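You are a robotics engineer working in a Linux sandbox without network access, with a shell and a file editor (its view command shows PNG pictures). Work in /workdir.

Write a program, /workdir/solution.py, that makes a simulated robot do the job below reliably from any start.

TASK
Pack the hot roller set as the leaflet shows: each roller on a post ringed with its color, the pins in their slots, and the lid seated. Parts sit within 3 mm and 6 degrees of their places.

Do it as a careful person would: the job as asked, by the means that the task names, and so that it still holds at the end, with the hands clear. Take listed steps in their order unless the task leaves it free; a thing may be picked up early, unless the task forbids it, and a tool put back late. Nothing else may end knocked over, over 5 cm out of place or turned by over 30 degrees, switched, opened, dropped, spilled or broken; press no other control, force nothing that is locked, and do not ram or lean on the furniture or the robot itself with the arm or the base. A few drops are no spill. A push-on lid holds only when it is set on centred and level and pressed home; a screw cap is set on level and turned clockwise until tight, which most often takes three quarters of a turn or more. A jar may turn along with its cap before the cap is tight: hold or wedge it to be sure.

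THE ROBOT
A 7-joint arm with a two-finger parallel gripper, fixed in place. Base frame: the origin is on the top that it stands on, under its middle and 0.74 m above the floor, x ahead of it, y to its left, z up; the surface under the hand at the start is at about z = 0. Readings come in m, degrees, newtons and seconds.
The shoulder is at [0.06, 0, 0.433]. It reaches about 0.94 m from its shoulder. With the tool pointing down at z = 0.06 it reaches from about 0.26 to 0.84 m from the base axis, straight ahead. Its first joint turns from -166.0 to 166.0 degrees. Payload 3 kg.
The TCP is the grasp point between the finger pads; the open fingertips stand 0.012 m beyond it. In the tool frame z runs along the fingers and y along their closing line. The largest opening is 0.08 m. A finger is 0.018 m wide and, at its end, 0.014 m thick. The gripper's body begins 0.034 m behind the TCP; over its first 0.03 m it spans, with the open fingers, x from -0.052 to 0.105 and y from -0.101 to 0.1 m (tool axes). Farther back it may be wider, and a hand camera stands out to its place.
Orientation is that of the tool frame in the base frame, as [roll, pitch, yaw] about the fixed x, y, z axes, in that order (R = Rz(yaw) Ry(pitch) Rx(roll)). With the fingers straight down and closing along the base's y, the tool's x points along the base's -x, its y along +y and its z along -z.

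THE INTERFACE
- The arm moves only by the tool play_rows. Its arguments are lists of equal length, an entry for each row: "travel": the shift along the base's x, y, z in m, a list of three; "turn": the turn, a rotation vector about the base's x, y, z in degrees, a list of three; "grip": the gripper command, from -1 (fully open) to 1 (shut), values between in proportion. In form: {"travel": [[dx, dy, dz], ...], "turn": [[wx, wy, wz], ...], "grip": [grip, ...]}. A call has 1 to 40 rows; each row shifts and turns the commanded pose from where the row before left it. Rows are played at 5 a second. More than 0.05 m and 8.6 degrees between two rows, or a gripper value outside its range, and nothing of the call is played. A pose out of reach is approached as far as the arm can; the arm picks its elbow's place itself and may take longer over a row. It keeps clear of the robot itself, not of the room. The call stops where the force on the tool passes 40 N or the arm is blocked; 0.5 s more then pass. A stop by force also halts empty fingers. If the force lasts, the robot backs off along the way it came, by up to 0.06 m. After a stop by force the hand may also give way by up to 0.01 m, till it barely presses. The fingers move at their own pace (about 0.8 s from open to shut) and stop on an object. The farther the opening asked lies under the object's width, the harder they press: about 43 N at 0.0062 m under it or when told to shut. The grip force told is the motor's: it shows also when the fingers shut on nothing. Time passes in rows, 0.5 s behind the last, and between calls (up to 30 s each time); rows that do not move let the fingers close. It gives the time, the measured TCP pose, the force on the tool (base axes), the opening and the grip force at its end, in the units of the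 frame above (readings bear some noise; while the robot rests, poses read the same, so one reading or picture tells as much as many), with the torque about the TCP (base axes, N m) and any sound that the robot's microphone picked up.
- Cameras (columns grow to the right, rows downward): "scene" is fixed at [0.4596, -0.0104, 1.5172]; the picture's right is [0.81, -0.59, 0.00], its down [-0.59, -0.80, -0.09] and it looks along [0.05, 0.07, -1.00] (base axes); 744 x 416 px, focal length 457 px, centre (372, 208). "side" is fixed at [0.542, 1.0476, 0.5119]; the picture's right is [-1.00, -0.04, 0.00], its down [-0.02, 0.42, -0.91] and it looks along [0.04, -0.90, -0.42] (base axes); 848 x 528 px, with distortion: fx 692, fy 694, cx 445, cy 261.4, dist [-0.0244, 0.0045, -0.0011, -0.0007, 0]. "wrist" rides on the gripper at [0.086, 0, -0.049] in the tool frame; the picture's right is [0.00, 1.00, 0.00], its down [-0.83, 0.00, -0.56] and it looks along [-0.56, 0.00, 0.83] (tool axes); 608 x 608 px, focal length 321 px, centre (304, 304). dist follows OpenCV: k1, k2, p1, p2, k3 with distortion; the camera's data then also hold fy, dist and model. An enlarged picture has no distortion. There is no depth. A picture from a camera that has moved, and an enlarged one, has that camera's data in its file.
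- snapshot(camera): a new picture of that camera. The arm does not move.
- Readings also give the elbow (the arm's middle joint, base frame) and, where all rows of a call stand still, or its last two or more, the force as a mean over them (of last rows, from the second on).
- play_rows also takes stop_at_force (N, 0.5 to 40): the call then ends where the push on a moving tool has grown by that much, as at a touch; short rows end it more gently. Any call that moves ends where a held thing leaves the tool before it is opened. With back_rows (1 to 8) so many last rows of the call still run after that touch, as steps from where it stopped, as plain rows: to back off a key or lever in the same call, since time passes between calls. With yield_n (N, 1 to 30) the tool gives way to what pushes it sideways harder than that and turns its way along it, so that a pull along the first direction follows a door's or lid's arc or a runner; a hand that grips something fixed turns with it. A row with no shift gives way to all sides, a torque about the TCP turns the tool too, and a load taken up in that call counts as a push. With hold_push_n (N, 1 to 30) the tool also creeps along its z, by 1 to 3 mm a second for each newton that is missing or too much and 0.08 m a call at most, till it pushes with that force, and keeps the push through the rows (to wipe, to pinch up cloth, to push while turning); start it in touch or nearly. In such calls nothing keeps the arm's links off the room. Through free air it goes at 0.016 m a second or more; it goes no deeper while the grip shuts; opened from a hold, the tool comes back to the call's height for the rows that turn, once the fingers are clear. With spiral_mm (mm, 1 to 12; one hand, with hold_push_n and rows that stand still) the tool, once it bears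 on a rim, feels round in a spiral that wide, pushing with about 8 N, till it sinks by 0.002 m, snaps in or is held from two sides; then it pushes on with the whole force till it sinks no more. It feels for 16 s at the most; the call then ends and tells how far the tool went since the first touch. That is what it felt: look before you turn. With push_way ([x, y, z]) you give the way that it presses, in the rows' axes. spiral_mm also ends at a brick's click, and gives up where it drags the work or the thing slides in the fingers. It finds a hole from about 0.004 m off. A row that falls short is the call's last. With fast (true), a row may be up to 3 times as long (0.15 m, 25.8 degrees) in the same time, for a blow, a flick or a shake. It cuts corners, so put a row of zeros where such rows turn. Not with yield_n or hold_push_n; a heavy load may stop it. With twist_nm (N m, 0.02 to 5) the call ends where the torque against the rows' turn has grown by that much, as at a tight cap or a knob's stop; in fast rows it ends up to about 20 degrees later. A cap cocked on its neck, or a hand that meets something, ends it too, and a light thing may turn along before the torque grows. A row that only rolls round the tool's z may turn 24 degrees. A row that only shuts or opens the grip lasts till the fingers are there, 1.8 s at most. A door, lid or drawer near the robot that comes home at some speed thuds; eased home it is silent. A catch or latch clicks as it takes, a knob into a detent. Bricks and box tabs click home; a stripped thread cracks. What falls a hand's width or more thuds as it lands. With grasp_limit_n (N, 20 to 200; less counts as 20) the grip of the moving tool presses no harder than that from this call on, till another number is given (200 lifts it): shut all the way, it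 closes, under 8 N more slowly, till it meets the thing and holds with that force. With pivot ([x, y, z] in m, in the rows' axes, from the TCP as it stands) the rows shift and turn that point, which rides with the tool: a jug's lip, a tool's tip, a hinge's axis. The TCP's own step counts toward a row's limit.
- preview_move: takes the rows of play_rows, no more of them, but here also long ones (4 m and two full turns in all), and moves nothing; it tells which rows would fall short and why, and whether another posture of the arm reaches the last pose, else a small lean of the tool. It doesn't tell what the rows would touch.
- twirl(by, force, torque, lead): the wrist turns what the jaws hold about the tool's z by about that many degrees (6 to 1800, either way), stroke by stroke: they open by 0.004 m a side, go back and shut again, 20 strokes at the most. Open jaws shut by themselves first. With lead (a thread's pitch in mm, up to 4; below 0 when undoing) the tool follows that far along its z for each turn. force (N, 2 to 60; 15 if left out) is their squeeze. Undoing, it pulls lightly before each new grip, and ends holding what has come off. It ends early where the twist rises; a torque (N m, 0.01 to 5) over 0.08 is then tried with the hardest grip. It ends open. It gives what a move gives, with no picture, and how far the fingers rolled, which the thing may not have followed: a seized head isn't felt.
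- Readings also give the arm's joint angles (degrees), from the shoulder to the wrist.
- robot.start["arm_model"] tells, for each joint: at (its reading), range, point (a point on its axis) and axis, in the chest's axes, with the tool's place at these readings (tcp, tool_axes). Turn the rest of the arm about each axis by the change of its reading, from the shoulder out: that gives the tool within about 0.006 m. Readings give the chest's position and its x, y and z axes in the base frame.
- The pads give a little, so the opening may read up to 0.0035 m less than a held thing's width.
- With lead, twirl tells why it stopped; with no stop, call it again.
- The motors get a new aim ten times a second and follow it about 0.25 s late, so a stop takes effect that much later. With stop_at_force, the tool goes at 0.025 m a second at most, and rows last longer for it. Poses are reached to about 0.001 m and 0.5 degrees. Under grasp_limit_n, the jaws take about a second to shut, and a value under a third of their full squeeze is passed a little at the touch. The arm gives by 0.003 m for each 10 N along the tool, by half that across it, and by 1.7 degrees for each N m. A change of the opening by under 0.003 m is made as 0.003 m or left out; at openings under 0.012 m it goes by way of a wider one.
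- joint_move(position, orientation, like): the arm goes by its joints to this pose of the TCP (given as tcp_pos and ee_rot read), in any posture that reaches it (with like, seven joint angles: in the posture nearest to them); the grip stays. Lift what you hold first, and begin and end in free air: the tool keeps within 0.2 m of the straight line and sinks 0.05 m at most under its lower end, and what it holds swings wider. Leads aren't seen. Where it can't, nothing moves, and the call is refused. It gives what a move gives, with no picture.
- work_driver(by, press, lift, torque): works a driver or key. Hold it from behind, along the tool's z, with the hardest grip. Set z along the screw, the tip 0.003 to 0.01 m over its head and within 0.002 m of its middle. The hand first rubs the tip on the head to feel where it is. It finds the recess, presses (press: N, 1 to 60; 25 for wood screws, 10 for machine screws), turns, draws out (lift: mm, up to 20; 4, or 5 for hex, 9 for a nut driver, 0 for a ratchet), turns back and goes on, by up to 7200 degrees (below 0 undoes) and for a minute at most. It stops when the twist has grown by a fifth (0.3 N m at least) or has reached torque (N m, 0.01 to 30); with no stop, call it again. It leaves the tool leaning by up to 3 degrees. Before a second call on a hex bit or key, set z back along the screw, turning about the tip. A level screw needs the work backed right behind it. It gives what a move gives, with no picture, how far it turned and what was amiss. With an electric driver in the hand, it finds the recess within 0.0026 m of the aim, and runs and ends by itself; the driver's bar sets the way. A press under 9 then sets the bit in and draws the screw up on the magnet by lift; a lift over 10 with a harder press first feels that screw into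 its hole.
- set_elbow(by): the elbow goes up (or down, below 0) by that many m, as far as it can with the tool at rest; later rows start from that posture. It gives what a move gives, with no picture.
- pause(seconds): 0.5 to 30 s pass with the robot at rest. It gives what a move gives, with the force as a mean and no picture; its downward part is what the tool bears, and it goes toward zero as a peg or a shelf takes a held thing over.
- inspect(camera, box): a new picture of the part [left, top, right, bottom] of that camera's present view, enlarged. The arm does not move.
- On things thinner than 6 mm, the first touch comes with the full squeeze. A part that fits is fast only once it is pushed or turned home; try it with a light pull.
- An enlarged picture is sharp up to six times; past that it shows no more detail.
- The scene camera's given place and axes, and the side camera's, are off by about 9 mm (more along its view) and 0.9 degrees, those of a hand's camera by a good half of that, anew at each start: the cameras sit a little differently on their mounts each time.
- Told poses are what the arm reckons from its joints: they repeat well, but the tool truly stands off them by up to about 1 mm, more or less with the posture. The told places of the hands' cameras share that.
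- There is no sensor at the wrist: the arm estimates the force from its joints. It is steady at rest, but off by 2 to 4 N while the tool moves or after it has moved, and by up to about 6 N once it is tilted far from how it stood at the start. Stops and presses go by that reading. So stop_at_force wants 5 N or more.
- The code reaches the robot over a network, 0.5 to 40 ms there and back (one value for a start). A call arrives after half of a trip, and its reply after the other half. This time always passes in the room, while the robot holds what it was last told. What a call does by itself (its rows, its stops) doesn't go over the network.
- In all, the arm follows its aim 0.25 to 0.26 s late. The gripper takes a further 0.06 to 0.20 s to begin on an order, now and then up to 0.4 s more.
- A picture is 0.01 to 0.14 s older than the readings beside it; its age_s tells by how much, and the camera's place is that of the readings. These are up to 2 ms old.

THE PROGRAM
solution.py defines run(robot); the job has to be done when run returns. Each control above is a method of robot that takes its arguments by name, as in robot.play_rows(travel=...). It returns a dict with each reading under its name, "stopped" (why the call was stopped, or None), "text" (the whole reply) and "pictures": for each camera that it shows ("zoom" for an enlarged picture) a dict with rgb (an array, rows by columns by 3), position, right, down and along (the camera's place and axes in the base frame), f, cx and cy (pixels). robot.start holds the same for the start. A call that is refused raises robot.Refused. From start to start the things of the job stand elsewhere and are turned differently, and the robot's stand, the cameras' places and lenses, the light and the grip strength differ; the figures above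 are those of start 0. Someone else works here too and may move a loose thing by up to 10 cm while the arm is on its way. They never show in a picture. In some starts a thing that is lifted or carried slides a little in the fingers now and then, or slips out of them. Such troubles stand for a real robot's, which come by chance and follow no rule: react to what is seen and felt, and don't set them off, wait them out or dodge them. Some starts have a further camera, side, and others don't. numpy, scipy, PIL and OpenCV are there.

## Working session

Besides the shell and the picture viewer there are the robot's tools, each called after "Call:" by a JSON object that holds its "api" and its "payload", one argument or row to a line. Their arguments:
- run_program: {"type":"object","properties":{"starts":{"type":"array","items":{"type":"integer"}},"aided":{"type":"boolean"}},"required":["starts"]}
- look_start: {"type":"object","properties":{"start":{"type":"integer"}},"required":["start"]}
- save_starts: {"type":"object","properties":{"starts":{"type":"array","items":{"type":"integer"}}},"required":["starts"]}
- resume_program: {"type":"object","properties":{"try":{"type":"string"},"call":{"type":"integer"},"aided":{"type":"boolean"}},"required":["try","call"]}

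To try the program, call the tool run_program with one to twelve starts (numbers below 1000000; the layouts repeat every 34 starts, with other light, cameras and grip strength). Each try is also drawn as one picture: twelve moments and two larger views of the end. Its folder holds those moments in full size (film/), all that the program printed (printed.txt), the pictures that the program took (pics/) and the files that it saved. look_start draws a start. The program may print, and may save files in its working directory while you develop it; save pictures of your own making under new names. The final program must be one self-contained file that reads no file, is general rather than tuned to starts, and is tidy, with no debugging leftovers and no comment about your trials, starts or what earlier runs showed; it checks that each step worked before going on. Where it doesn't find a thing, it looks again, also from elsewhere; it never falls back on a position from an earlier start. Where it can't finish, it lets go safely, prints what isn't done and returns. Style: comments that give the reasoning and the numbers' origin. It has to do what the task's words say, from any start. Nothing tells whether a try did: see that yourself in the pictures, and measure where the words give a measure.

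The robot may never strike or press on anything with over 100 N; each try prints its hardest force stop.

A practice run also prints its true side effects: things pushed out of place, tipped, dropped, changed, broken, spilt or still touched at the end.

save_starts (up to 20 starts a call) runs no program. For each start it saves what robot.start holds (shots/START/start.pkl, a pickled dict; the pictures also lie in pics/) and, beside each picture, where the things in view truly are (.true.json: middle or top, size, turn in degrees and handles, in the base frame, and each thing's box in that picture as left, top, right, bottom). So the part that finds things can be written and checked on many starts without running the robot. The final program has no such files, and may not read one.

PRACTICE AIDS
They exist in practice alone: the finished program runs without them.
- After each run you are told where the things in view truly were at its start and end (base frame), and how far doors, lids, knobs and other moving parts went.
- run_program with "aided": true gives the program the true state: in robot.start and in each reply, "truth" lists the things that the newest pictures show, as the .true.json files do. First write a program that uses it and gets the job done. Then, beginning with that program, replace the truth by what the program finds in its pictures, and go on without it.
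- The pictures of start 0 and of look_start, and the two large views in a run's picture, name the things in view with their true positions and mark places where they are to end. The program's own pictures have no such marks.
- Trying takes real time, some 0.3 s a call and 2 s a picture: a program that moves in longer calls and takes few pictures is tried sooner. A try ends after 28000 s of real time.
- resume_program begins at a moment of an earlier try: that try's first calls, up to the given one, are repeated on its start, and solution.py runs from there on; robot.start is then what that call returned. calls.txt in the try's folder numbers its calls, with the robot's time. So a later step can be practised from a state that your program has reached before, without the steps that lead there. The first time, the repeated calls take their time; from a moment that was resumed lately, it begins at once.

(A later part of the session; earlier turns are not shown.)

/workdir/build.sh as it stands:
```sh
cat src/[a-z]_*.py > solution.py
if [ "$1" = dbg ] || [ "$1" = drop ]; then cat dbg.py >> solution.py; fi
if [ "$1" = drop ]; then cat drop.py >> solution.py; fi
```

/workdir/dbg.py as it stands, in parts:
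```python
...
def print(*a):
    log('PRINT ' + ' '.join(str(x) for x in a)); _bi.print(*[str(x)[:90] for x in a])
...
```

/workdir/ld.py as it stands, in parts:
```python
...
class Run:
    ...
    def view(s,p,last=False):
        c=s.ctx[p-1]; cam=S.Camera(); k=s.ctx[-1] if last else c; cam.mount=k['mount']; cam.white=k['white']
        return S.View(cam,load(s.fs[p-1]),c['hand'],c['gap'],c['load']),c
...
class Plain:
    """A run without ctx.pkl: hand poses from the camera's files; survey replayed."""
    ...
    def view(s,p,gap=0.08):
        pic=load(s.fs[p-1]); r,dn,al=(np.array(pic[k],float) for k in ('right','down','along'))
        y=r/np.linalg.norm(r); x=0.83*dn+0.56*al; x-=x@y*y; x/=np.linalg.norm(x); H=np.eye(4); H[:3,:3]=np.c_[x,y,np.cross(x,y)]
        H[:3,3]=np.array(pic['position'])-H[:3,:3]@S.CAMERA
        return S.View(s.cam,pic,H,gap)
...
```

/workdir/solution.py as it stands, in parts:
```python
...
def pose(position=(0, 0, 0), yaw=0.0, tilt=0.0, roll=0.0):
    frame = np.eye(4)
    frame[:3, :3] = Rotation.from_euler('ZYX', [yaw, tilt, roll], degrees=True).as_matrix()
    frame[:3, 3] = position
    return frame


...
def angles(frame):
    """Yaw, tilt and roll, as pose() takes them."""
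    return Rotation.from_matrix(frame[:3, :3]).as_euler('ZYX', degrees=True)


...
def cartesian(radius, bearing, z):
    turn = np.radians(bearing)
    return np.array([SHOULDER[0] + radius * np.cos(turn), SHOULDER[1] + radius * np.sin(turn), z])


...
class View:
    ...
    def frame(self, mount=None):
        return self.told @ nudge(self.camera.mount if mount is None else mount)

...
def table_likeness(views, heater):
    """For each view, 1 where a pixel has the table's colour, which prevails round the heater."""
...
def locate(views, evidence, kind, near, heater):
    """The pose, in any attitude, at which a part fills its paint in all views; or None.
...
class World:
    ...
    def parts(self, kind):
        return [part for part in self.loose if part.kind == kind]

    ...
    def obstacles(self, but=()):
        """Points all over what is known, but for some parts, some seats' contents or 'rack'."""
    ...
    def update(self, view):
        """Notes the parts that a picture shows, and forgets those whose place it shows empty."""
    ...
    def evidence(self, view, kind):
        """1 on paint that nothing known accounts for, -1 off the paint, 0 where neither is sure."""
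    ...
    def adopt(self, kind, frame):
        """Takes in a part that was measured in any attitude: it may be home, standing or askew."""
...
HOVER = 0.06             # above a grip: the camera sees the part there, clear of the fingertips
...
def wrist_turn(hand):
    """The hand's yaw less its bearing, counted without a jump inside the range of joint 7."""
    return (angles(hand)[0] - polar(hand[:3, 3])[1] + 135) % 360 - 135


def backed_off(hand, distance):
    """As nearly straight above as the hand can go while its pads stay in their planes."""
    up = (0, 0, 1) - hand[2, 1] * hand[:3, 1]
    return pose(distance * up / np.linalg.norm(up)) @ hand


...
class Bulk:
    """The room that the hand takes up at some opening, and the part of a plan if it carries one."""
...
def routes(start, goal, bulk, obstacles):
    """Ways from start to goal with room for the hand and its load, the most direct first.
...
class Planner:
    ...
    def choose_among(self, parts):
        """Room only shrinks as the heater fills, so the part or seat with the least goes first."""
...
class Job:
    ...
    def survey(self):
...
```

```bash
cd /workdir; cat t42.py; cat plantest.py | head -80; cat pt.sh; ls runs/059_start206/pics/*wrist.png | wc -l; ls runs/059_start206/
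```

```text
import numpy as np, pickle, time, ld
from solution import *
heater, leaflet, rack, fr, mount, white = pickle.load(open('w213.pkl', 'rb'))
p = ld.Plain('049_start213'); w = p.survey(); w.rack, w.filled = rack, set(range(13))
class A:
    hand = pose((0.45, 0, 0.3))
    def can_follow(self, path): return True
pl = Planner(w, A()); pl.table = list(zip(p.vs, table_likeness(p.vs, w.heater)))
def show(f):
    part = Part('pin', f, askew=True); w.loose = [part]; t = time.time(); plan = pl.choose('pin')
    if plan is None: return None
    return ('rake' if plan.rakes else 'grip', plan.pick[:3,3].round(3), angles(plan.pick).round(), (plan.place-plan.pick)[:3,3].round(3), round(plan.merit), round(time.time()-t, 1)), plan
print(show(fr)[0]); f = pose((0.491, 0.203, 0), 142) @ lying('pin'); print(show(f)[0])
rng = np.random.default_rng(0); res = []; obst = w.obstacles(but=w.loose); T = 0
while len(res) < 50:
    u = rng.uniform(0, 1); c = (1-u)*rack[:2,3] + u*apply(heater, (0.11,0,0))[:2] + rng.normal(0, 0.09, 2)
    f = pose((*c, 0), rng.uniform(0, 360)) @ lying('pin')
    lh = local(heater, apply(f, solid('pin')))
    if (np.abs(lh[:, :2]) < (0.157, 0.082)).all(1).any() or cdist(apply(f, solid('pin')), obst).min() < 0.006 or np.hypot(*c) < 0.24 or local(leaflet, f[:3,3])[0] > 0: continue
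    s = ''
    for k in range(4):
        r = show(f)
        if r is None: s += 'X'; break
        T = max(T, r[0][-1])
        if r[0][0] == 'grip': s += 'g'; break
        s += 'r'; f = pose(r[0][3]) @ f
    res.append(s)
print(' '.join(res), T)
import sys,time,pickle,os,numpy as np
from geo import truth
import solution as S
LEAF=pickle.load(open('leaf.pkl','rb')) if os.path.exists('leaf.pkl') else {}
class Fake:
    start=dict(tcp_pos=[.4,0,.35],ee_rot=[180,0,180],finger_gap=.08,time_s=0)
class FA(S.Arm):
    hand=None; gap=.08
    def can_follow(s,p): return True
class AllTable:
    clear=1
    def sample(s,im,pts): return np.ones(len(pts))
def world(s):
    w=S.World(); w.leaflet=LEAF.get(s); seen=[]
    for t in truth(s):
        k=t['name'].replace('roller','').strip(); c=t['centre']
        F=S.pose((c[0],c[1],.004*(k=='pin')),0 if k in S.ROLLER_RADIUS else t['yaw'])
        if k=='heater': w.heater=F
        else: w.loose.append(S.Part(k,F))
    pins=w.parts('pin')
    if pins: w.rack=S.pose(np.r_[np.mean([p.frame[:2,3] for p in pins],0),0],S.angles(pins[0].frame)[0])
    return w
def job(s):
    j=S.Job(Fake); j.arm=FA(Fake); j.arm.hand=S.pose((.4,0,.35)); j.world=w=world(s); j.planner=S.Planner(w,j.arm); j.planner.table=[(AllTable(),1)]
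    return j
def do(j,kind,out):
    w=j.world; j.kind=kind; p=j.planner.choose(kind)
    if p is None:
        out.append('FAIL:%s(%s)'%(kind,' '.join('%.2f'%S.polar(x.frame[:3,3])[0] for x in w.parts(kind)))); return None
    part=p.part; kind=p.kind; a=S.angles(p.grasp.grip); tag=''
    j.arm.gap=p.grasp.view_gap
    if j.route(S.backed_off(p.pick,S.HOVER)) is None: tag+='!R1'
    if p.draws_rack:
        sh=p.place[:3,3]-p.pick[:3,3]
        if S.turned(p.pick,p.place)<4:
            w.rack=S.pose(sh)@w.rack; j.planner.may_draw=False
            for x in w.parts('pin'): x.frame=S.pose(sh)@x.frame
            out.append('RACK%st%d%s'%(np.round(sh[:2]*1000).astype(int).tolist(),round(a[1]),tag))
        else: part.frame=S.pose(sh*(1,1,0))@part.frame; out.append('LEAN')
        return p
    j.arm.hand=S.raised(p.pick,S.HOVER); w.loose.remove(part); j.carried=p; j.arm.gap=p.grasp.width
    g=j.bulk.lifted(p.place,S.CRUISE if p.seat is not None else S.HOVER)
    if j.route(g) is None: tag+='!R2'
    j.arm.hand=S.raised(p.place,S.HOVER+.01); j.carried=None
    if p.seat is None: w.adopt(kind,p.place@np.linalg.inv(p.grasp.grip)); tag+='~'+'L'*int(w.loose[-1].askew)
    else: w.filled.add(p.seat)
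    if part.askew: tag+='*'
    if p.grasp.width>.06 or p.grasp.width==.023: tag+='W'
    if p.grasp.slack<.005: tag+='n'
    if abs(a[1])>1: tag+='t%d'%round(a[1])
    if p.drop and kind!='pin': tag+='d%d'%(p.drop*1000)
    if kind=='pin' and abs(p.pick[2,1])>.05: tag+='/'
    if kind=='pin' and abs(p.place[2,1])>.05: tag+='\\'
    if p.merit<0: tag+='m%d'%p.merit
    if tag: out.append(kind[:2]+':'+tag)
    return p
def test(s):
    j=job(s); w=j.world; out=[]
    for kind in S.KINDS:
        n=0
        while w.open_seats(kind) and w.parts(kind) and n<10:
            n+=1
            if do(j,kind,out) is None: w.filled|=set(w.open_seats(kind)); [w.loose.remove(x) for x in w.parts(kind)]
    return out
if __name__=='__main__':
    for s in (map(int,sys.argv[1:]) if sys.argv[1:] else range(34)):
        t=time.time(); print(s,' '.join(test(s)),'%.0fs'%(time.time()-t),flush=True)
sh build.sh; export OMP_NUM_THREADS=1; L=${@:-$(seq 0 33)}; echo $L | tr ' ' '\n' | xargs -P2 -n1 python3 plantest.py | sort -n | sed -E 's/ (ju|la|sm|pi):t-?[12]0( |$)/\2/g;s/ (ju|la|sm|pi):t-?[12]0( |$)/\2/g; s/ pi:t10//g'
55
calls.txt
film
film.png
pics
printed.txt
solution.py
```

```bash
cd /workdir; cat src/b_vision.py
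```

```text
# ---------------------------------------------------------------------------------------------
# Pictures

class Camera:
    """What is learnt about the wrist camera during the run."""

    def __init__(self):
        self.white = np.ones(3, np.float32)
        self.mount = np.zeros(6)             # how it sits off its told pose, as nudge() takes it

    def balance(self, views, spots):
        """Takes some points in each view as white; burnt-out pixels don't count."""
        samples = np.vstack([view.sample(view.raw, points) for view, points in zip(views, spots)
                             if len(points)])
        white = np.median(samples[samples.max(1) <= max(250, samples.max(1).min())], axis=0)
        self.white = (white / white.mean()).astype(np.float32)


class View:
    """One wrist picture, with the poses of the camera and of the hand."""

    def __init__(self, camera, picture, hand, gap, load=None):
        self.camera, self.hand, self.gap, self.load = camera, hand, gap, load
        self.raw = np.ascontiguousarray(np.asarray(picture['rgb'])[..., :3])
        self.focal = picture['f']
        self.centre = np.array([picture['cx'], picture['cy']]) - 0.5   # counted from pixel middles
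        left, _, right = np.linalg.svd(np.array([picture[k] for k in ('right', 'down', 'along')]).T)
        self.told = pose(picture['position'])
        self.told[:3, :3] = left @ right
        self.develop()

    def develop(self):
        """Works out all that depends on the camera's calibration."""
        # The hand, and what it holds (load: points in the hand's frame), hide part of the picture.
        solids = [corners(box) for box in finger_boxes(self.gap) + [HAND_BODY[0]]]
        solids += [] if self.load is None else [self.load]
        hidden = sum(self.hull_mask(apply(self.hand, solid)) for solid in solids)
        self.clear = np.float32(cv2.dilate(hidden, np.ones((13, 13), np.uint8)) == 0)
        self.rgb = self.raw.astype(np.float32) / self.camera.white
        # Ratios of the channels don't change with the light's strength; the 4 calms dark pixels.
        red, green, blue = np.log(cv2.GaussianBlur(self.rgb, (0, 0), 0.8) + 4).transpose(2, 0, 1)
        self.chroma = np.dstack([red - (green + blue) / 2, (green - blue) * 0.866])
        self.hue = np.degrees(np.arctan2(self.chroma[..., 1], self.chroma[..., 0])) % 360
        self.saturation = np.linalg.norm(self.chroma, axis=2)
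        self.grey = self.rgb.mean(2)

    def paint(self, kind):
        low, high, least = PAINT[kind]
        return np.float32((self.hue >= low) & (self.hue < high) & (self.saturation > least))

    def frame(self, mount=None):
        return self.told @ nudge(self.camera.mount if mount is None else mount)

    def project(self, points, mount=None):
        seen = local(self.frame(mount), points)
        return seen[..., :2] / np.maximum(seen[..., 2:], 0.005) * self.focal + self.centre

    def on_plane(self, pixels, z):
        """Where the rays of these pixels meet the height z (far off if they don't)."""
        frame = self.frame()
        flat = (np.asarray(pixels, float) - self.centre) / self.focal
        rays = flat @ frame[:3, :2].T + frame[:3, 2]
        return frame[:3, 3] + rays * (z - frame[2, 3]) / np.minimum(rays[..., 2:], -0.01)

    @staticmethod
    def read(image, pixels):
        """The image between its pixels; zero outside it."""
        pixels = np.clip(pixels, -9, 9999).astype(np.float32)
        if pixels.ndim == 2:
            return cv2.remap(image, pixels[None], None, cv2.INTER_LINEAR)[0]
        return cv2.remap(image, pixels, None, cv2.INTER_LINEAR)

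    def sample(self, image, points):
        return self.read(image, self.project(points))

    def shows(self, points):
        return self.sample(self.clear, points) > 0.99

    def slant(self, point):
        """How far off the vertical the camera sees a point."""
        sight = self.frame()[:3, 3] - point
        return np.degrees(np.arctan2(np.hypot(*sight[:2]), sight[2]))

    def hull_mask(self, points):
        mask = np.zeros(self.raw.shape[:2], np.uint8)
        pixels = np.clip(self.project(points), -9999, 9999).round().astype(np.int32)
        return cv2.fillConvexPoly(mask, cv2.convexHull(pixels), 1)


class Grid:
    """A raster on a horizontal rectangle, to lay pictures flat at a chosen height."""

    def __init__(self, low, high, step):
        self.low, self.step = np.array(low[:2], float), step
        self.x, self.y = np.meshgrid(np.arange(low[0], high[0], step),
                                     np.arange(low[1], high[1], step), indexing='ij')

    def points(self, z):
        return np.dstack([self.x, self.y, np.full_like(self.x, z)])

    def mosaic(self, views, images, z):
        """The mean of the images over the views that show each cell; zero where none does."""
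        total = weight = 0
        for view, image in zip(views, images):
            pixels = view.project(self.points(z))
            total = total + view.read(image * view.clear, pixels)
            weight = weight + view.read(view.clear, pixels)
        return total / np.maximum(weight, 0.5)


TABLE_AREA = ((-0.35, -1.0), (1.05, 1.0))    # all that the arm can reach, and a little more


def best_match(views, grid, template, allowed=lambda yaw: True):
    """Tries a template at every cell and yaw; gives the best pose and its score.

    The template is a list of (images, points, weight): the images, one for each view, should be
    high at the points, which share one height.
    """
    margin = int(max(np.hypot(p[:, 0], p[:, 1]).max() for _, p, _ in template) / grid.step) + 2
    layers = [np.pad(grid.mosaic(views, images, points[0, 2]) * weight / len(points), margin)
              for images, points, weight in template]
    rows, columns = grid.x.shape
    best = (None, -np.inf)
    for yaw in range(0, 360, 3):
        score = np.zeros((rows, columns), np.float32)
        for layer, (_, points, _) in zip(layers, template):
            offsets = np.round(apply(pose(yaw=yaw), points)[:, :2] / grid.step).astype(int)
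            for i, j in offsets + margin:
                score += layer[i:i + rows, j:j + columns]
        score = np.where(allowed(yaw), score, -np.inf)
        cell = np.unravel_index(score.argmax(), score.shape)
        if score[cell] > best[1]:
            best = (pose((grid.x[cell], grid.y[cell], 0), yaw), score[cell])
    return best


# ---------------------------------------------------------------------------------------------
# Fitting a shape to its edges. An edge is (points, outward directions, directions along it, name
# in CONTRAST), in the thing's own frame.

def rectangle_edges(centre, half, contrast, step):
    edges = []
    for axis, side in itertools.product((0, 1), (-1, 1)):
        count = int(2 * half[1 - axis] / step) + 1
        outward, along = side * np.eye(3)[axis], np.eye(3)[1 - axis]
        shares = (np.arange(count) + 0.5) / count * 1.7 - 0.85        # corners are rounded
        points = centre + outward * half[axis] + np.outer(shares * half[1 - axis], along)
        edges.append((points, np.tile(outward, (count, 1)), along, contrast))
    return edges


def circle_edge(centre, radius, contrast, count):
    outward = circle(1, 0, count)
    return centre + radius * outward, outward, np.cross((0, 0, 1), outward), contrast


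def outline_edge(view, frame, kind):
    """The outline of a part's painted body, as this view has it."""
    points = body(kind)
    pixels = view.project(apply(frame, points))
    order = cv2.convexHull(pixels.astype(np.float32), returnPoints=False)[:, 0]
    order = np.append(order, order[0])
    run = np.append(0, np.cumsum(np.linalg.norm(np.diff(pixels[order], axis=0), axis=1) + 1e-9))
    stations = np.linspace(0, run[-1], 48, endpoint=False)
    outline = np.stack([np.interp(stations, run, points[order, k]) for k in range(3)], 1)
    along = np.diff(points[order], axis=0)[np.searchsorted(run, stations, 'right') - 1]
    return outline, outline - points.mean(0), along, kind


def part_shape(kind):
    def shape(view, frame):
        edges = [outline_edge(view, frame, kind)]
        if kind == 'lid':                    # the clear lid shows a tinted line round its top
            edges += rectangle_edges((0, 0, LID[2][1]), (LID[0][1], LID[1][1]), 'lid', 0.008)
        return edges
    return shape


def heater_shape(filled):
    """The heater's edges, without those that posts or packed parts cover."""
    def shape(view, frame):
        eye = local(frame, view.frame()[:3, 3])
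        block = np.array(PIN_BLOCK)
        edges = rectangle_edges(np.append(block[:2].mean(1), block[2, 1]),
                                np.ptp(block[:2], axis=1) / 2, 'bright', 0.008)
        for points, outward, along, contrast in rectangle_edges(
                (0, 0, DECK[2][1]), (DECK[0][1], DECK[1][1]), 'dark', 0.006):
            # A side that faces us is dark down to its foot; the top is rounded by 2 mm.
            facing = (eye - points[0]) @ outward[0] > 0
            points[:, 2] = (DECK[2][0] if facing else DECK[2][1]) - 0.002
            edges.append((points, outward, along, contrast))
        columns = [(0.1135, y, 0.024, PIN_BLOCK[2][1]) for y in np.linspace(-0.045, 0.045, 5)]
        for seat, (kind, (x, y, z)) in enumerate(SEATS[:-1]):
            if seat in filled:
                columns.append((x, y, ROLLER_RADIUS.get(kind, 0.012) + 0.002, z + ROLLER_HEIGHT))
                if kind in ROLLER_RADIUS:
                    edges.append(circle_edge((x, y, z + ROLLER_HEIGHT), DOT_RADIUS, 'bright', 10))
            elif kind in ROLLER_RADIUS:
                columns.append((x, y, POST_TIP_RADIUS[kind] + 0.005, POST_TOP))
                edges.append(circle_edge((x, y, z), ROLLER_RADIUS[kind], kind, 24))
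                edges.append(circle_edge((x, y, POST_TOP), POST_TIP_RADIUS[kind], 'bright', 8))
        shown = []
        for points, outward, along, contrast in edges:
            keep = ~behind_columns(points, eye, np.array(columns))
            along = np.broadcast_to(along, points.shape)
            shown.append((points[keep], outward[keep], along[keep], contrast))
        return shown
    return shape


def behind_columns(points, eye, columns):
    """Which points an upright cylinder (x, y, radius, top) hides from the eye."""
    sight = (eye - points)[:, None]
    offset = columns[:, :2] - points[:, None, :2]
    rise = columns[:, 3] - points[:, 2:]
    share = (sight[..., :2] * offset).sum(2) / ((sight[..., :2] ** 2).sum(2) + 1e-9)
    share = np.clip(share, 0, np.maximum(rise / sight[..., 2], 0))
    miss = np.linalg.norm(sight[..., :2] * share[..., None] - offset, axis=2)
    return ((miss < columns[:, 2]) & (rise > 0.002)).any(1)


def find_edges(view, frame, edges, reach):
    """Looks across each edge point, up to reach pixels, for the steepest fall of its contrast.

    Gives the points that were found, their pixels and normals, and how many were in view.
    """
    points, outward, along = (np.vstack([np.broadcast_to(e[k], e[0].shape) for e in edges])
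                              for k in range(3))
    weights = np.vstack([np.tile(CONTRAST[e[3]], (len(e[0]), 1)) for e in edges])
    pixels = view.project(apply(frame, points))
    tangent = view.project(apply(frame, points + 1e-3 * along)) - pixels
    tangent /= np.linalg.norm(tangent, axis=1, keepdims=True) + 1e-12
    normal = tangent[:, ::-1] * (1, -1)
    away = view.project(apply(frame, points + 1e-3 * outward)) - pixels
    normal *= np.sign((away * normal).sum(1, keepdims=True))
    steps = np.arange(-reach - 1, reach + 1.1, 0.5)
    lines = pixels[:, None] + steps[:, None] * normal[:, None]
    colours = sum(view.read(view.rgb, lines + k * tangent[:, None]) for k in (-1, 0, 1)) / 3
    fall = -2 * gaussian_filter1d((colours * weights[:, None]).sum(2), 1.6, order=1, mode='nearest')
    peak = np.clip(fall.argmax(1), 1, len(steps) - 2)
    before, at, after = (fall[np.arange(len(peak)), peak + k] for k in (-1, 0, 1))
    offset = steps[peak] + 0.25 * (after - before) / np.maximum(2 * at - before - after, 1e-6)
    in_view = view.read(view.clear, lines).min(1) > 0.99
    # Grain makes slopes of up to about one grey level a pixel.
    found = in_view & (at > 1.2) & (fall.argmax(1) == peak)
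    return points[found], (pixels + offset[:, None] * normal)[found], normal[found], in_view.sum()


def fit(views, shape, frame, freedom, reaches=(10, 6, 3, 2), calibrate=False):
    """Moves a shape from a first guess onto its edges; gives its pose and the share that agrees.

    freedom holds how far off the guess may be (m, degrees) along and about the base's axes. With
    calibrate, the camera's mount is fitted too; the data sheet has it off by 5 mm and 0.5 degrees.
    """
    camera = views[0].camera
    spread = np.array(list(freedom) + [0.005 * calibrate] * 3 + [0.5 * calibrate] * 3, float)
    spread[[3, 4, 5, 9, 10, 11]] *= np.pi / 180
    free = np.flatnonzero(spread)
    first_mount = camera.mount
    pivot = pose(frame[:3, 3])
    carried = np.linalg.inv(pivot) @ frame

    def unpack(values):
        change = np.zeros(12)
        change[free] = values * spread[free]
        return pivot @ nudge(change[:6]) @ carried, first_mount + change[6:]

    def misses(values):
        moved, mount = unpack(values)
        return np.hstack([((view.project(apply(moved, points), mount) - pixels) * normal).sum(1)
                          for view, (points, pixels, normal, _) in zip(views, found)])

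    values = np.zeros(len(free))
    for reach in reaches:
        moved, camera.mount = unpack(values)
        found = [find_edges(view, moved, shape(view, moved), reach) for view in views]
        # Cauchy's loss lets go of points that caught some other edge.
        values = least_squares(lambda v: np.append(misses(v), 0.3 * v), values, loss='cauchy',
                               f_scale=max(0.4, reach / 5), max_nfev=15).x
    moved, camera.mount = unpack(values)
    return moved, (np.abs(misses(values)) < 1.2).sum() / max(sum(f[3] for f in found), 20)


ON_TABLE = (0.01, 0.01, 0, 0, 0, 5)          # freedom of a thing that stands on the table
ANYHOW = (0.005, 0.005, 0.005, 5, 5, 5)


# ---------------------------------------------------------------------------------------------
# Finding the things

def table_likeness(views, heater):
    """For each view, 1 where a pixel has the table's colour, which prevails round the heater."""
    round_about = apply(heater, np.vstack([circle(radius, 0, 60) for radius in (0.19, 0.22)]))
    round_about = np.vstack([round_about, apply(heater, lattice(np.linspace(-0.15, 0.15, 30),
                                                                [-0.11, 0.11], [0]))])
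    colour = np.median(np.vstack([view.sample(view.chroma, round_about[view.shows(round_about)])
                                  for view in views if view.shows(round_about).any()]), axis=0)
    return [np.float32(np.linalg.norm(view.chroma - colour, axis=2) < 0.07) for view in views]


def find_heater(views, filled):
    """A dark deck in a white rim, with the right paint at each post; None if nothing is like it."""
    def paler(view):
        return np.clip(np.log((view.grey + 4) / (cv2.blur(view.grey, (61, 61)) + 4)), -0.5, 0.5)

    pale = [paler(view) for view in views]
    template = [(pale, lattice(np.linspace(-0.13, 0.08, 8), [-0.06, 0, 0.06], [DECK[2][1]]), -1),
                (pale, lattice(np.linspace(-0.14, 0.14, 8), [-0.076, 0.076], [DECK[2][0]]), 1),
                (pale, lattice([0.1135], np.linspace(-0.036, 0.036, 4), [PIN_BLOCK[2][1]]), 0.5)]
    for kind, radius in ROLLER_RADIUS.items():
        paint = [view.paint(kind) for view in views]
        seats = [(index, at) for index, (k, at) in enumerate(SEATS) if k == kind]
        template += [(paint, circle(0.75 * radius, ROLLER_HEIGHT * (index in filled), 4) + at,
                      0.6 / len(seats)) for index, at in seats]
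    guess, score = best_match(views, Grid(*TABLE_AREA, 0.006), template)
    if score < 1.0:                          # a full match scores about 2
        return None
    return fit(views, heater_shape(filled), guess, ON_TABLE)[0]


def find_leaflet(views, heater):
    """A sheet full of print that rises from the table and faces the robot."""
    table = table_likeness(views, heater)
    paper, ink = [], []
    for view, is_table in zip(views, table):
        paper.append((1 - is_table) * np.float32(view.saturation < 0.3))
        dent = np.log((cv2.medianBlur(view.grey.astype(np.uint8), 9) + 4.0)
                      / (cv2.GaussianBlur(view.grey, (0, 0), 0.7) + 4))
        ink.append(np.minimum(4 * cv2.blur(np.float32(dent > 0.1), (15, 15)), 1) * paper[-1])
    half = LEAFLET_WIDTH / 2
    across = np.linspace(-half + 0.012, half - 0.012, 12)
    template = [(paper, leaflet_points(across, [0.01]), 1),
                (table, lattice([-0.012], across, [0]), 1)]
    for z in (0.02, 0.05):
        template += [(paper, leaflet_points(across[[0, -1]], [z]), 0.25),
                     (table, leaflet_points([-half - 0.012, half + 0.012], [z]), 0.25)]
    for z in (0.05, 0.12, 0.19):
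        template.append((ink, leaflet_points(across, [z]), 0.7))
    grid = Grid(*TABLE_AREA, 0.008)
    radius, bearing = polar((grid.x, grid.y))
    in_range = (radius > INNER) & (radius < 1.0)
    guess, score = best_match(views, grid, template,
                              lambda yaw: in_range & (np.cos(np.radians(yaw - bearing)) > 0.3))
    edges = [(lattice([0], np.linspace(-0.2, 0.2, 30), [0]), (-1, 0, 0), (0, 1, 0), 'paper')]
    edges += [(leaflet_points([side * half], np.linspace(0.01, 0.12, 10)), (0, side, 0),
               (LEAFLET_LEAN, 0, 1), 'paper') for side in (-1, 1)]
    frame, _ = fit(views, lambda view, frame: edges, guess, ON_TABLE)
    return frame if score > 2.8 else None    # a full match scores about 4


def find_dots(view, kind, z):
    """The middles of upright rollers' tops at the height z: a pale dot in a disc of their paint."""
    paint = view.paint(kind)
    spots = view.on_plane(np.argwhere(paint[::3, ::3])[:, ::-1] * 3, z)
    spots = spots[polar(spots.T)[0] < 1.0]
    if not len(spots):
        return []
    grid = Grid(spots.min(0) - 0.02, spots.max(0) + 0.02, 0.0012)
    pixels = view.project(grid.points(z))
    distance = np.hypot(*np.mgrid[-15:16, -15:16]) * grid.step

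    def mean(image, inner, outer):
        kernel = np.float32((distance >= inner) & (distance < outer))
        return cv2.filter2D(view.read(image, pixels), -1, kernel / kernel.sum())

    rim = (DOT_RADIUS + 0.003, ROLLER_RADIUS[kind] - 0.003)
    # Light and shade leave the saturation alone; the dot takes it down, even when it is blurred.
    fade = 1 - mean(view.saturation, 0, DOT_RADIUS) / np.maximum(mean(view.saturation, *rim), 0.1)
    fade[(mean(paint, *rim) < 0.85) | (mean(view.grey, 0, DOT_RADIUS) < mean(view.grey, *rim))] = 0
    dots = []
    while fade.max() > 0.35:                 # a dot fades it by half or more, a rim by a seventh
        peak = np.unravel_index(fade.argmax(), fade.shape)
        away = np.hypot(grid.x - grid.x[peak], grid.y - grid.y[peak])
        weight = np.maximum(fade - 0.5 * fade[peak], 0)[away < 0.007]
        dots.append(np.average(grid.points(z)[away < 0.007], axis=0, weights=weight))
        fade[away < 2 * ROLLER_RADIUS[kind] - 0.004] = 0
    return dots


def blobs(paint):
    """Patches of a paint, each as (mask, middle pixel); a glint doesn't break a patch."""
    paint = cv2.morphologyEx(np.uint8(paint), cv2.MORPH_CLOSE, np.ones((5, 5), np.uint8))
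    patches = []
    for contour in cv2.findContours(paint, cv2.RETR_EXTERNAL, cv2.CHAIN_APPROX_SIMPLE)[0]:
        if cv2.contourArea(contour) >= 12:
            mask = cv2.fillConvexPoly(np.zeros_like(paint), cv2.convexHull(contour), 1) > 0
            patches.append((mask, np.argwhere(mask).mean(0)[::-1]))
    return patches


def match_blob(view, mask, point, kind):
    """The pose of a standing pin or lid whose painted body, round point, makes this patch."""
    def overlap(frame):
        hull = view.hull_mask(apply(frame, body(kind))) > 0
        return np.count_nonzero(hull & mask) / max(np.count_nonzero(hull | mask), 1)

    guess = max((pose((point[0], point[1], 0), yaw) @ standing(kind) for yaw in range(0, 180, 12)),
                key=overlap)
    if overlap(guess) < 0.5:
        return None
    frame, share = fit([view], part_shape(kind), guess, ON_TABLE, reaches=(12, 8, 5, 3, 2)
                       if kind == 'lid' else (5, 3, 2))
    # A pin may lean, and a glint may take the colour out of one of its faces.
    least_overlap, least_share = (0.55, 0.35) if kind == 'pin' else (0.6, 0.5)
    return frame if overlap(frame) > least_overlap and share > least_share else None


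def painted_share(view, kind, frame):
    """How much of a part's outline its paint fills, as far as the hand leaves it in view."""
    inside = view.hull_mask(apply(frame, body(kind))) * view.clear
    return (view.paint(kind) * inside).sum() / max(inside.sum(), 1)


def swarm(score, place, scatter, seed):
    """The best pose that a swarm of poses round a place closes in on, and its score.

    score takes the places and rotation matrices of all; scatter is how far they turn, in radians.
    """
    chance, count = np.random.default_rng(seed), 600
    places = np.tile(place, (count, 1))
    turns = Rotation.from_rotvec(chance.normal(0, scatter, (count, 3)))
    stride = np.maximum(np.divide(scatter, 8), 0.05)
    for spread in np.geomspace(1, 0.05, 16):
        scores = score(places, turns.as_matrix())
        best = np.tile(np.argsort(-scores)[:count // 15], 15)
        step = chance.normal(0, spread, (count, 6)) * (np.arange(count) >= count // 15)[:, None]
        turns = turns[best] * Rotation.from_rotvec(stride * step[:, 3:])
        places = places[best] + 0.006 * step[:, :3]
    return nudge(np.append(places[0], turns[0].as_rotvec())), scores.max()


def locate(views, evidence, kind, near, heater):
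    """The pose, in any attitude, at which a part fills its paint in all views; or None.

    evidence holds an image for each view: 1 on the paint, -1 off it, 0 where it may be hidden.
    """
    evidence = [cv2.GaussianBlur(image, (0, 0), 1.5) for image in evidence]
    centre = body(kind).mean(0)
    inside = np.vstack([(body(kind) - centre) * share for share in (0.9, 0.5)])

    def support(points):                     # whatever the paint says, nothing is inside the heater
        seen = sum(view.sample(image, points) for view, image in zip(views, evidence)) / len(views)
        depth = -box_distance(HEATER_BODY, local(heater, points).reshape(-1, 3))
        return np.where(depth.reshape(seen.shape) > 0.002, -1, seen)

    def score(places, turns):                # nor is a part's foot under the table
        sunk = np.maximum(turns[:, 2] @ centre - places[:, 2] - 0.005, 0)
        return support(inside @ turns.transpose(0, 2, 1) + places[:, None]).mean(1) - 20 * sunk

    # The rays of the paint meet at the part's middle, which may lie on top of the packed rollers.
    around = np.arange(-0.08, 0.08, 0.004)
    cells = lattice(near[0] + around, near[1] + around, around + 0.082).reshape(-1, len(around), 3)
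    solidity = gaussian_filter(support(cells).reshape([len(around)] * 3), 1 if kind == 'pin' else 2)
    place = cells.reshape(-1, 3)[solidity.argmax()]
    # A lid can only be tipped a little. The paint alone doesn't tell the other parts' ends apart,
    # and hardly the sides of a pin's head, so the edges have to decide.
    scatter, step = ((0.1, 0.2, 2), 360) if kind == 'lid' else (2, 90 if kind == 'pin' else 180)
    guesses = [swarm(score, place, scatter, seed) for seed in range(3)]
    fits = [fit(views, part_shape(kind), guess @ pose(tilt=tilt) @ pose(-centre), ANYHOW,
                reaches=(8, 5, 3, 2))
            for guess, worth in guesses if worth > 0.3 for tilt in range(0, 360, step)]
    least = max([0.35] + [share - 0.1 for _, share in fits])
    frames = [frame for frame, share in fits if share > least]
    if kind == 'pin':                        # its long legs tell its attitude better than its head
        heads = [apply(frame, centre) for frame in frames]
        frames = [frame @ pose(centre, 0, tilt, roll) @ pose(-centre) for frame in frames
                  for tilt in range(-6, 7, 2) for roll in range(-24, 25, 3)]
        # With its head so low, it most likely lies flat on the table.
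        frames += [pose((x, y, PIN_HEAD[1][1]), yaw, 90) @ pose(yaw=90) @ pose(-centre)
                   for x, y, z in heads if z < 0.012 for yaw in range(0, 360, 2)]
        frames = [frame for frame in frames if frame[2, 3] > -0.005]
    return max(frames, key=lambda frame: sum(right_way_up(view, kind, frame) for view in views),
               default=None)


def right_way_up(view, kind, frame):
    """Tells a part's ends apart: high if a roller's dot or a pin's legs show where they should."""
    if kind == 'pin':
        legs = lattice(PIN_LEGS, [0], np.linspace(0.012, 0.04, 8))
        on, left, right = (view.sample(view.grey, apply(frame, legs + (x, 0, 0)))
                           for x in (0, -0.004, 0.004))
        stripe = np.maximum(np.minimum(on - left, on - right), np.minimum(left - on, right - on))
        return (np.maximum(stripe, 0) * view.shows(apply(frame, legs))).mean()
    if kind == 'lid':
        return 0
    dot, rim = (apply(frame, circle(radius, ROLLER_HEIGHT, 12))
                for radius in (DOT_RADIUS / 2, ROLLER_RADIUS[kind] - 0.003))
    sight = view.frame()[:3, 3] - dot[0]
    facing = max(sight @ frame[:3, 2] / np.linalg.norm(sight) - 0.2, 0) * view.shows(dot).all()
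    pale, paint = (view.sample(view.grey, points).mean() + 4 for points in (dot, rim))
    return facing * np.log(pale / paint)     # the open end's bore is darker than the paint
```

```bash
cd /workdir; cat > t46.py <<'EOF'
import numpy as np, ld, itertools
from solution import *
p = ld.Plain('059_start206'); w = p.survey(); w.filled = set(range(9)) | {9}
vs = [p.view(k) for k in range(52, 55)]
for v in p.vs: w.update(v)
w.loose = [x for x in w.loose if x.kind == 'lid']
w.rack = pose((0.347, 0.419, 0), 80)
print(w.heater[:3,3], angles(w.heater))
vs = [p.view(k, 0) for k in range(51, 55)]
fr = locate(vs, [w.evidence(v, 'pin') for v in vs], 'pin', np.array([0.155, 0.49, 0.04]), w.heater)
print(fr.round(3)); w.adopt('pin', fr); pin = w.loose[-1]; print(pin.askew, pin.frame.round(3))
class A:
    hand = pose(cartesian(0.45, 80, 0.38), 80)
    def can_follow(self, path): return True
pl = Planner(w, A()); pl.table = list(zip(p.vs, table_likeness(p.vs, w.heater)))
for k in range(6):
    plan = pl.choose_among([pin])
    goal = backed_off(plan.pick, HOVER)
    n = len(list(routes(A.hand, goal, Bulk(0.056), w.obstacles())))
    print(plan.seat, plan.pick[:3,3].round(3), angles(plan.pick).round(), round(wrist_turn(plan.pick)), angles(plan.place).round(), round(plan.merit), n)
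    pl.mishaps += [plan.pick, plan.place]
import pickle; pickle.dump((w.heater, w.leaflet, w.rack, pin.frame, [x.frame for x in w.parts('lid')]), open('w206.pkl','wb'))
EOF
python3 t46.py
```

```text
[0.27198807 0.1885807  0.        ] [-94.1603805   0.          0.       ]
[[ 0.829  0.     0.559  0.126]
 [ 0.559  0.    -0.829  0.533]
 [-0.     1.     0.     0.003]
 [ 0.     0.     0.     1.   ]]
True [[ 0.829  0.     0.559  0.126]
 [ 0.559  0.    -0.829  0.533]
 [-0.     1.     0.     0.003]
 [ 0.     0.     0.     1.   ]]
11 [0.158 0.487 0.016] [-56.  45.  -0.] -135 [176. -45.   0.] 2 14
10 [0.155 0.491 0.016] [124. -25.   0.] 45 [-4. 57. -0.] 2 56
11 [0.155 0.491 0.016] [124. -25.   0.] 45 [-4. 57. -0.] -3 56
11 [0.158 0.487 0.016] [-56.  45.  -0.] -135 [176. -45.   0.] -8 14
11 [0.155 0.491 0.016] [124. -25.   0.] 45 [-4. 65. -0.] -10 56
11 [0.158 0.487 0.016] [-56.  45.  -0.] -135 [176. -45.   0.] -18 14
```

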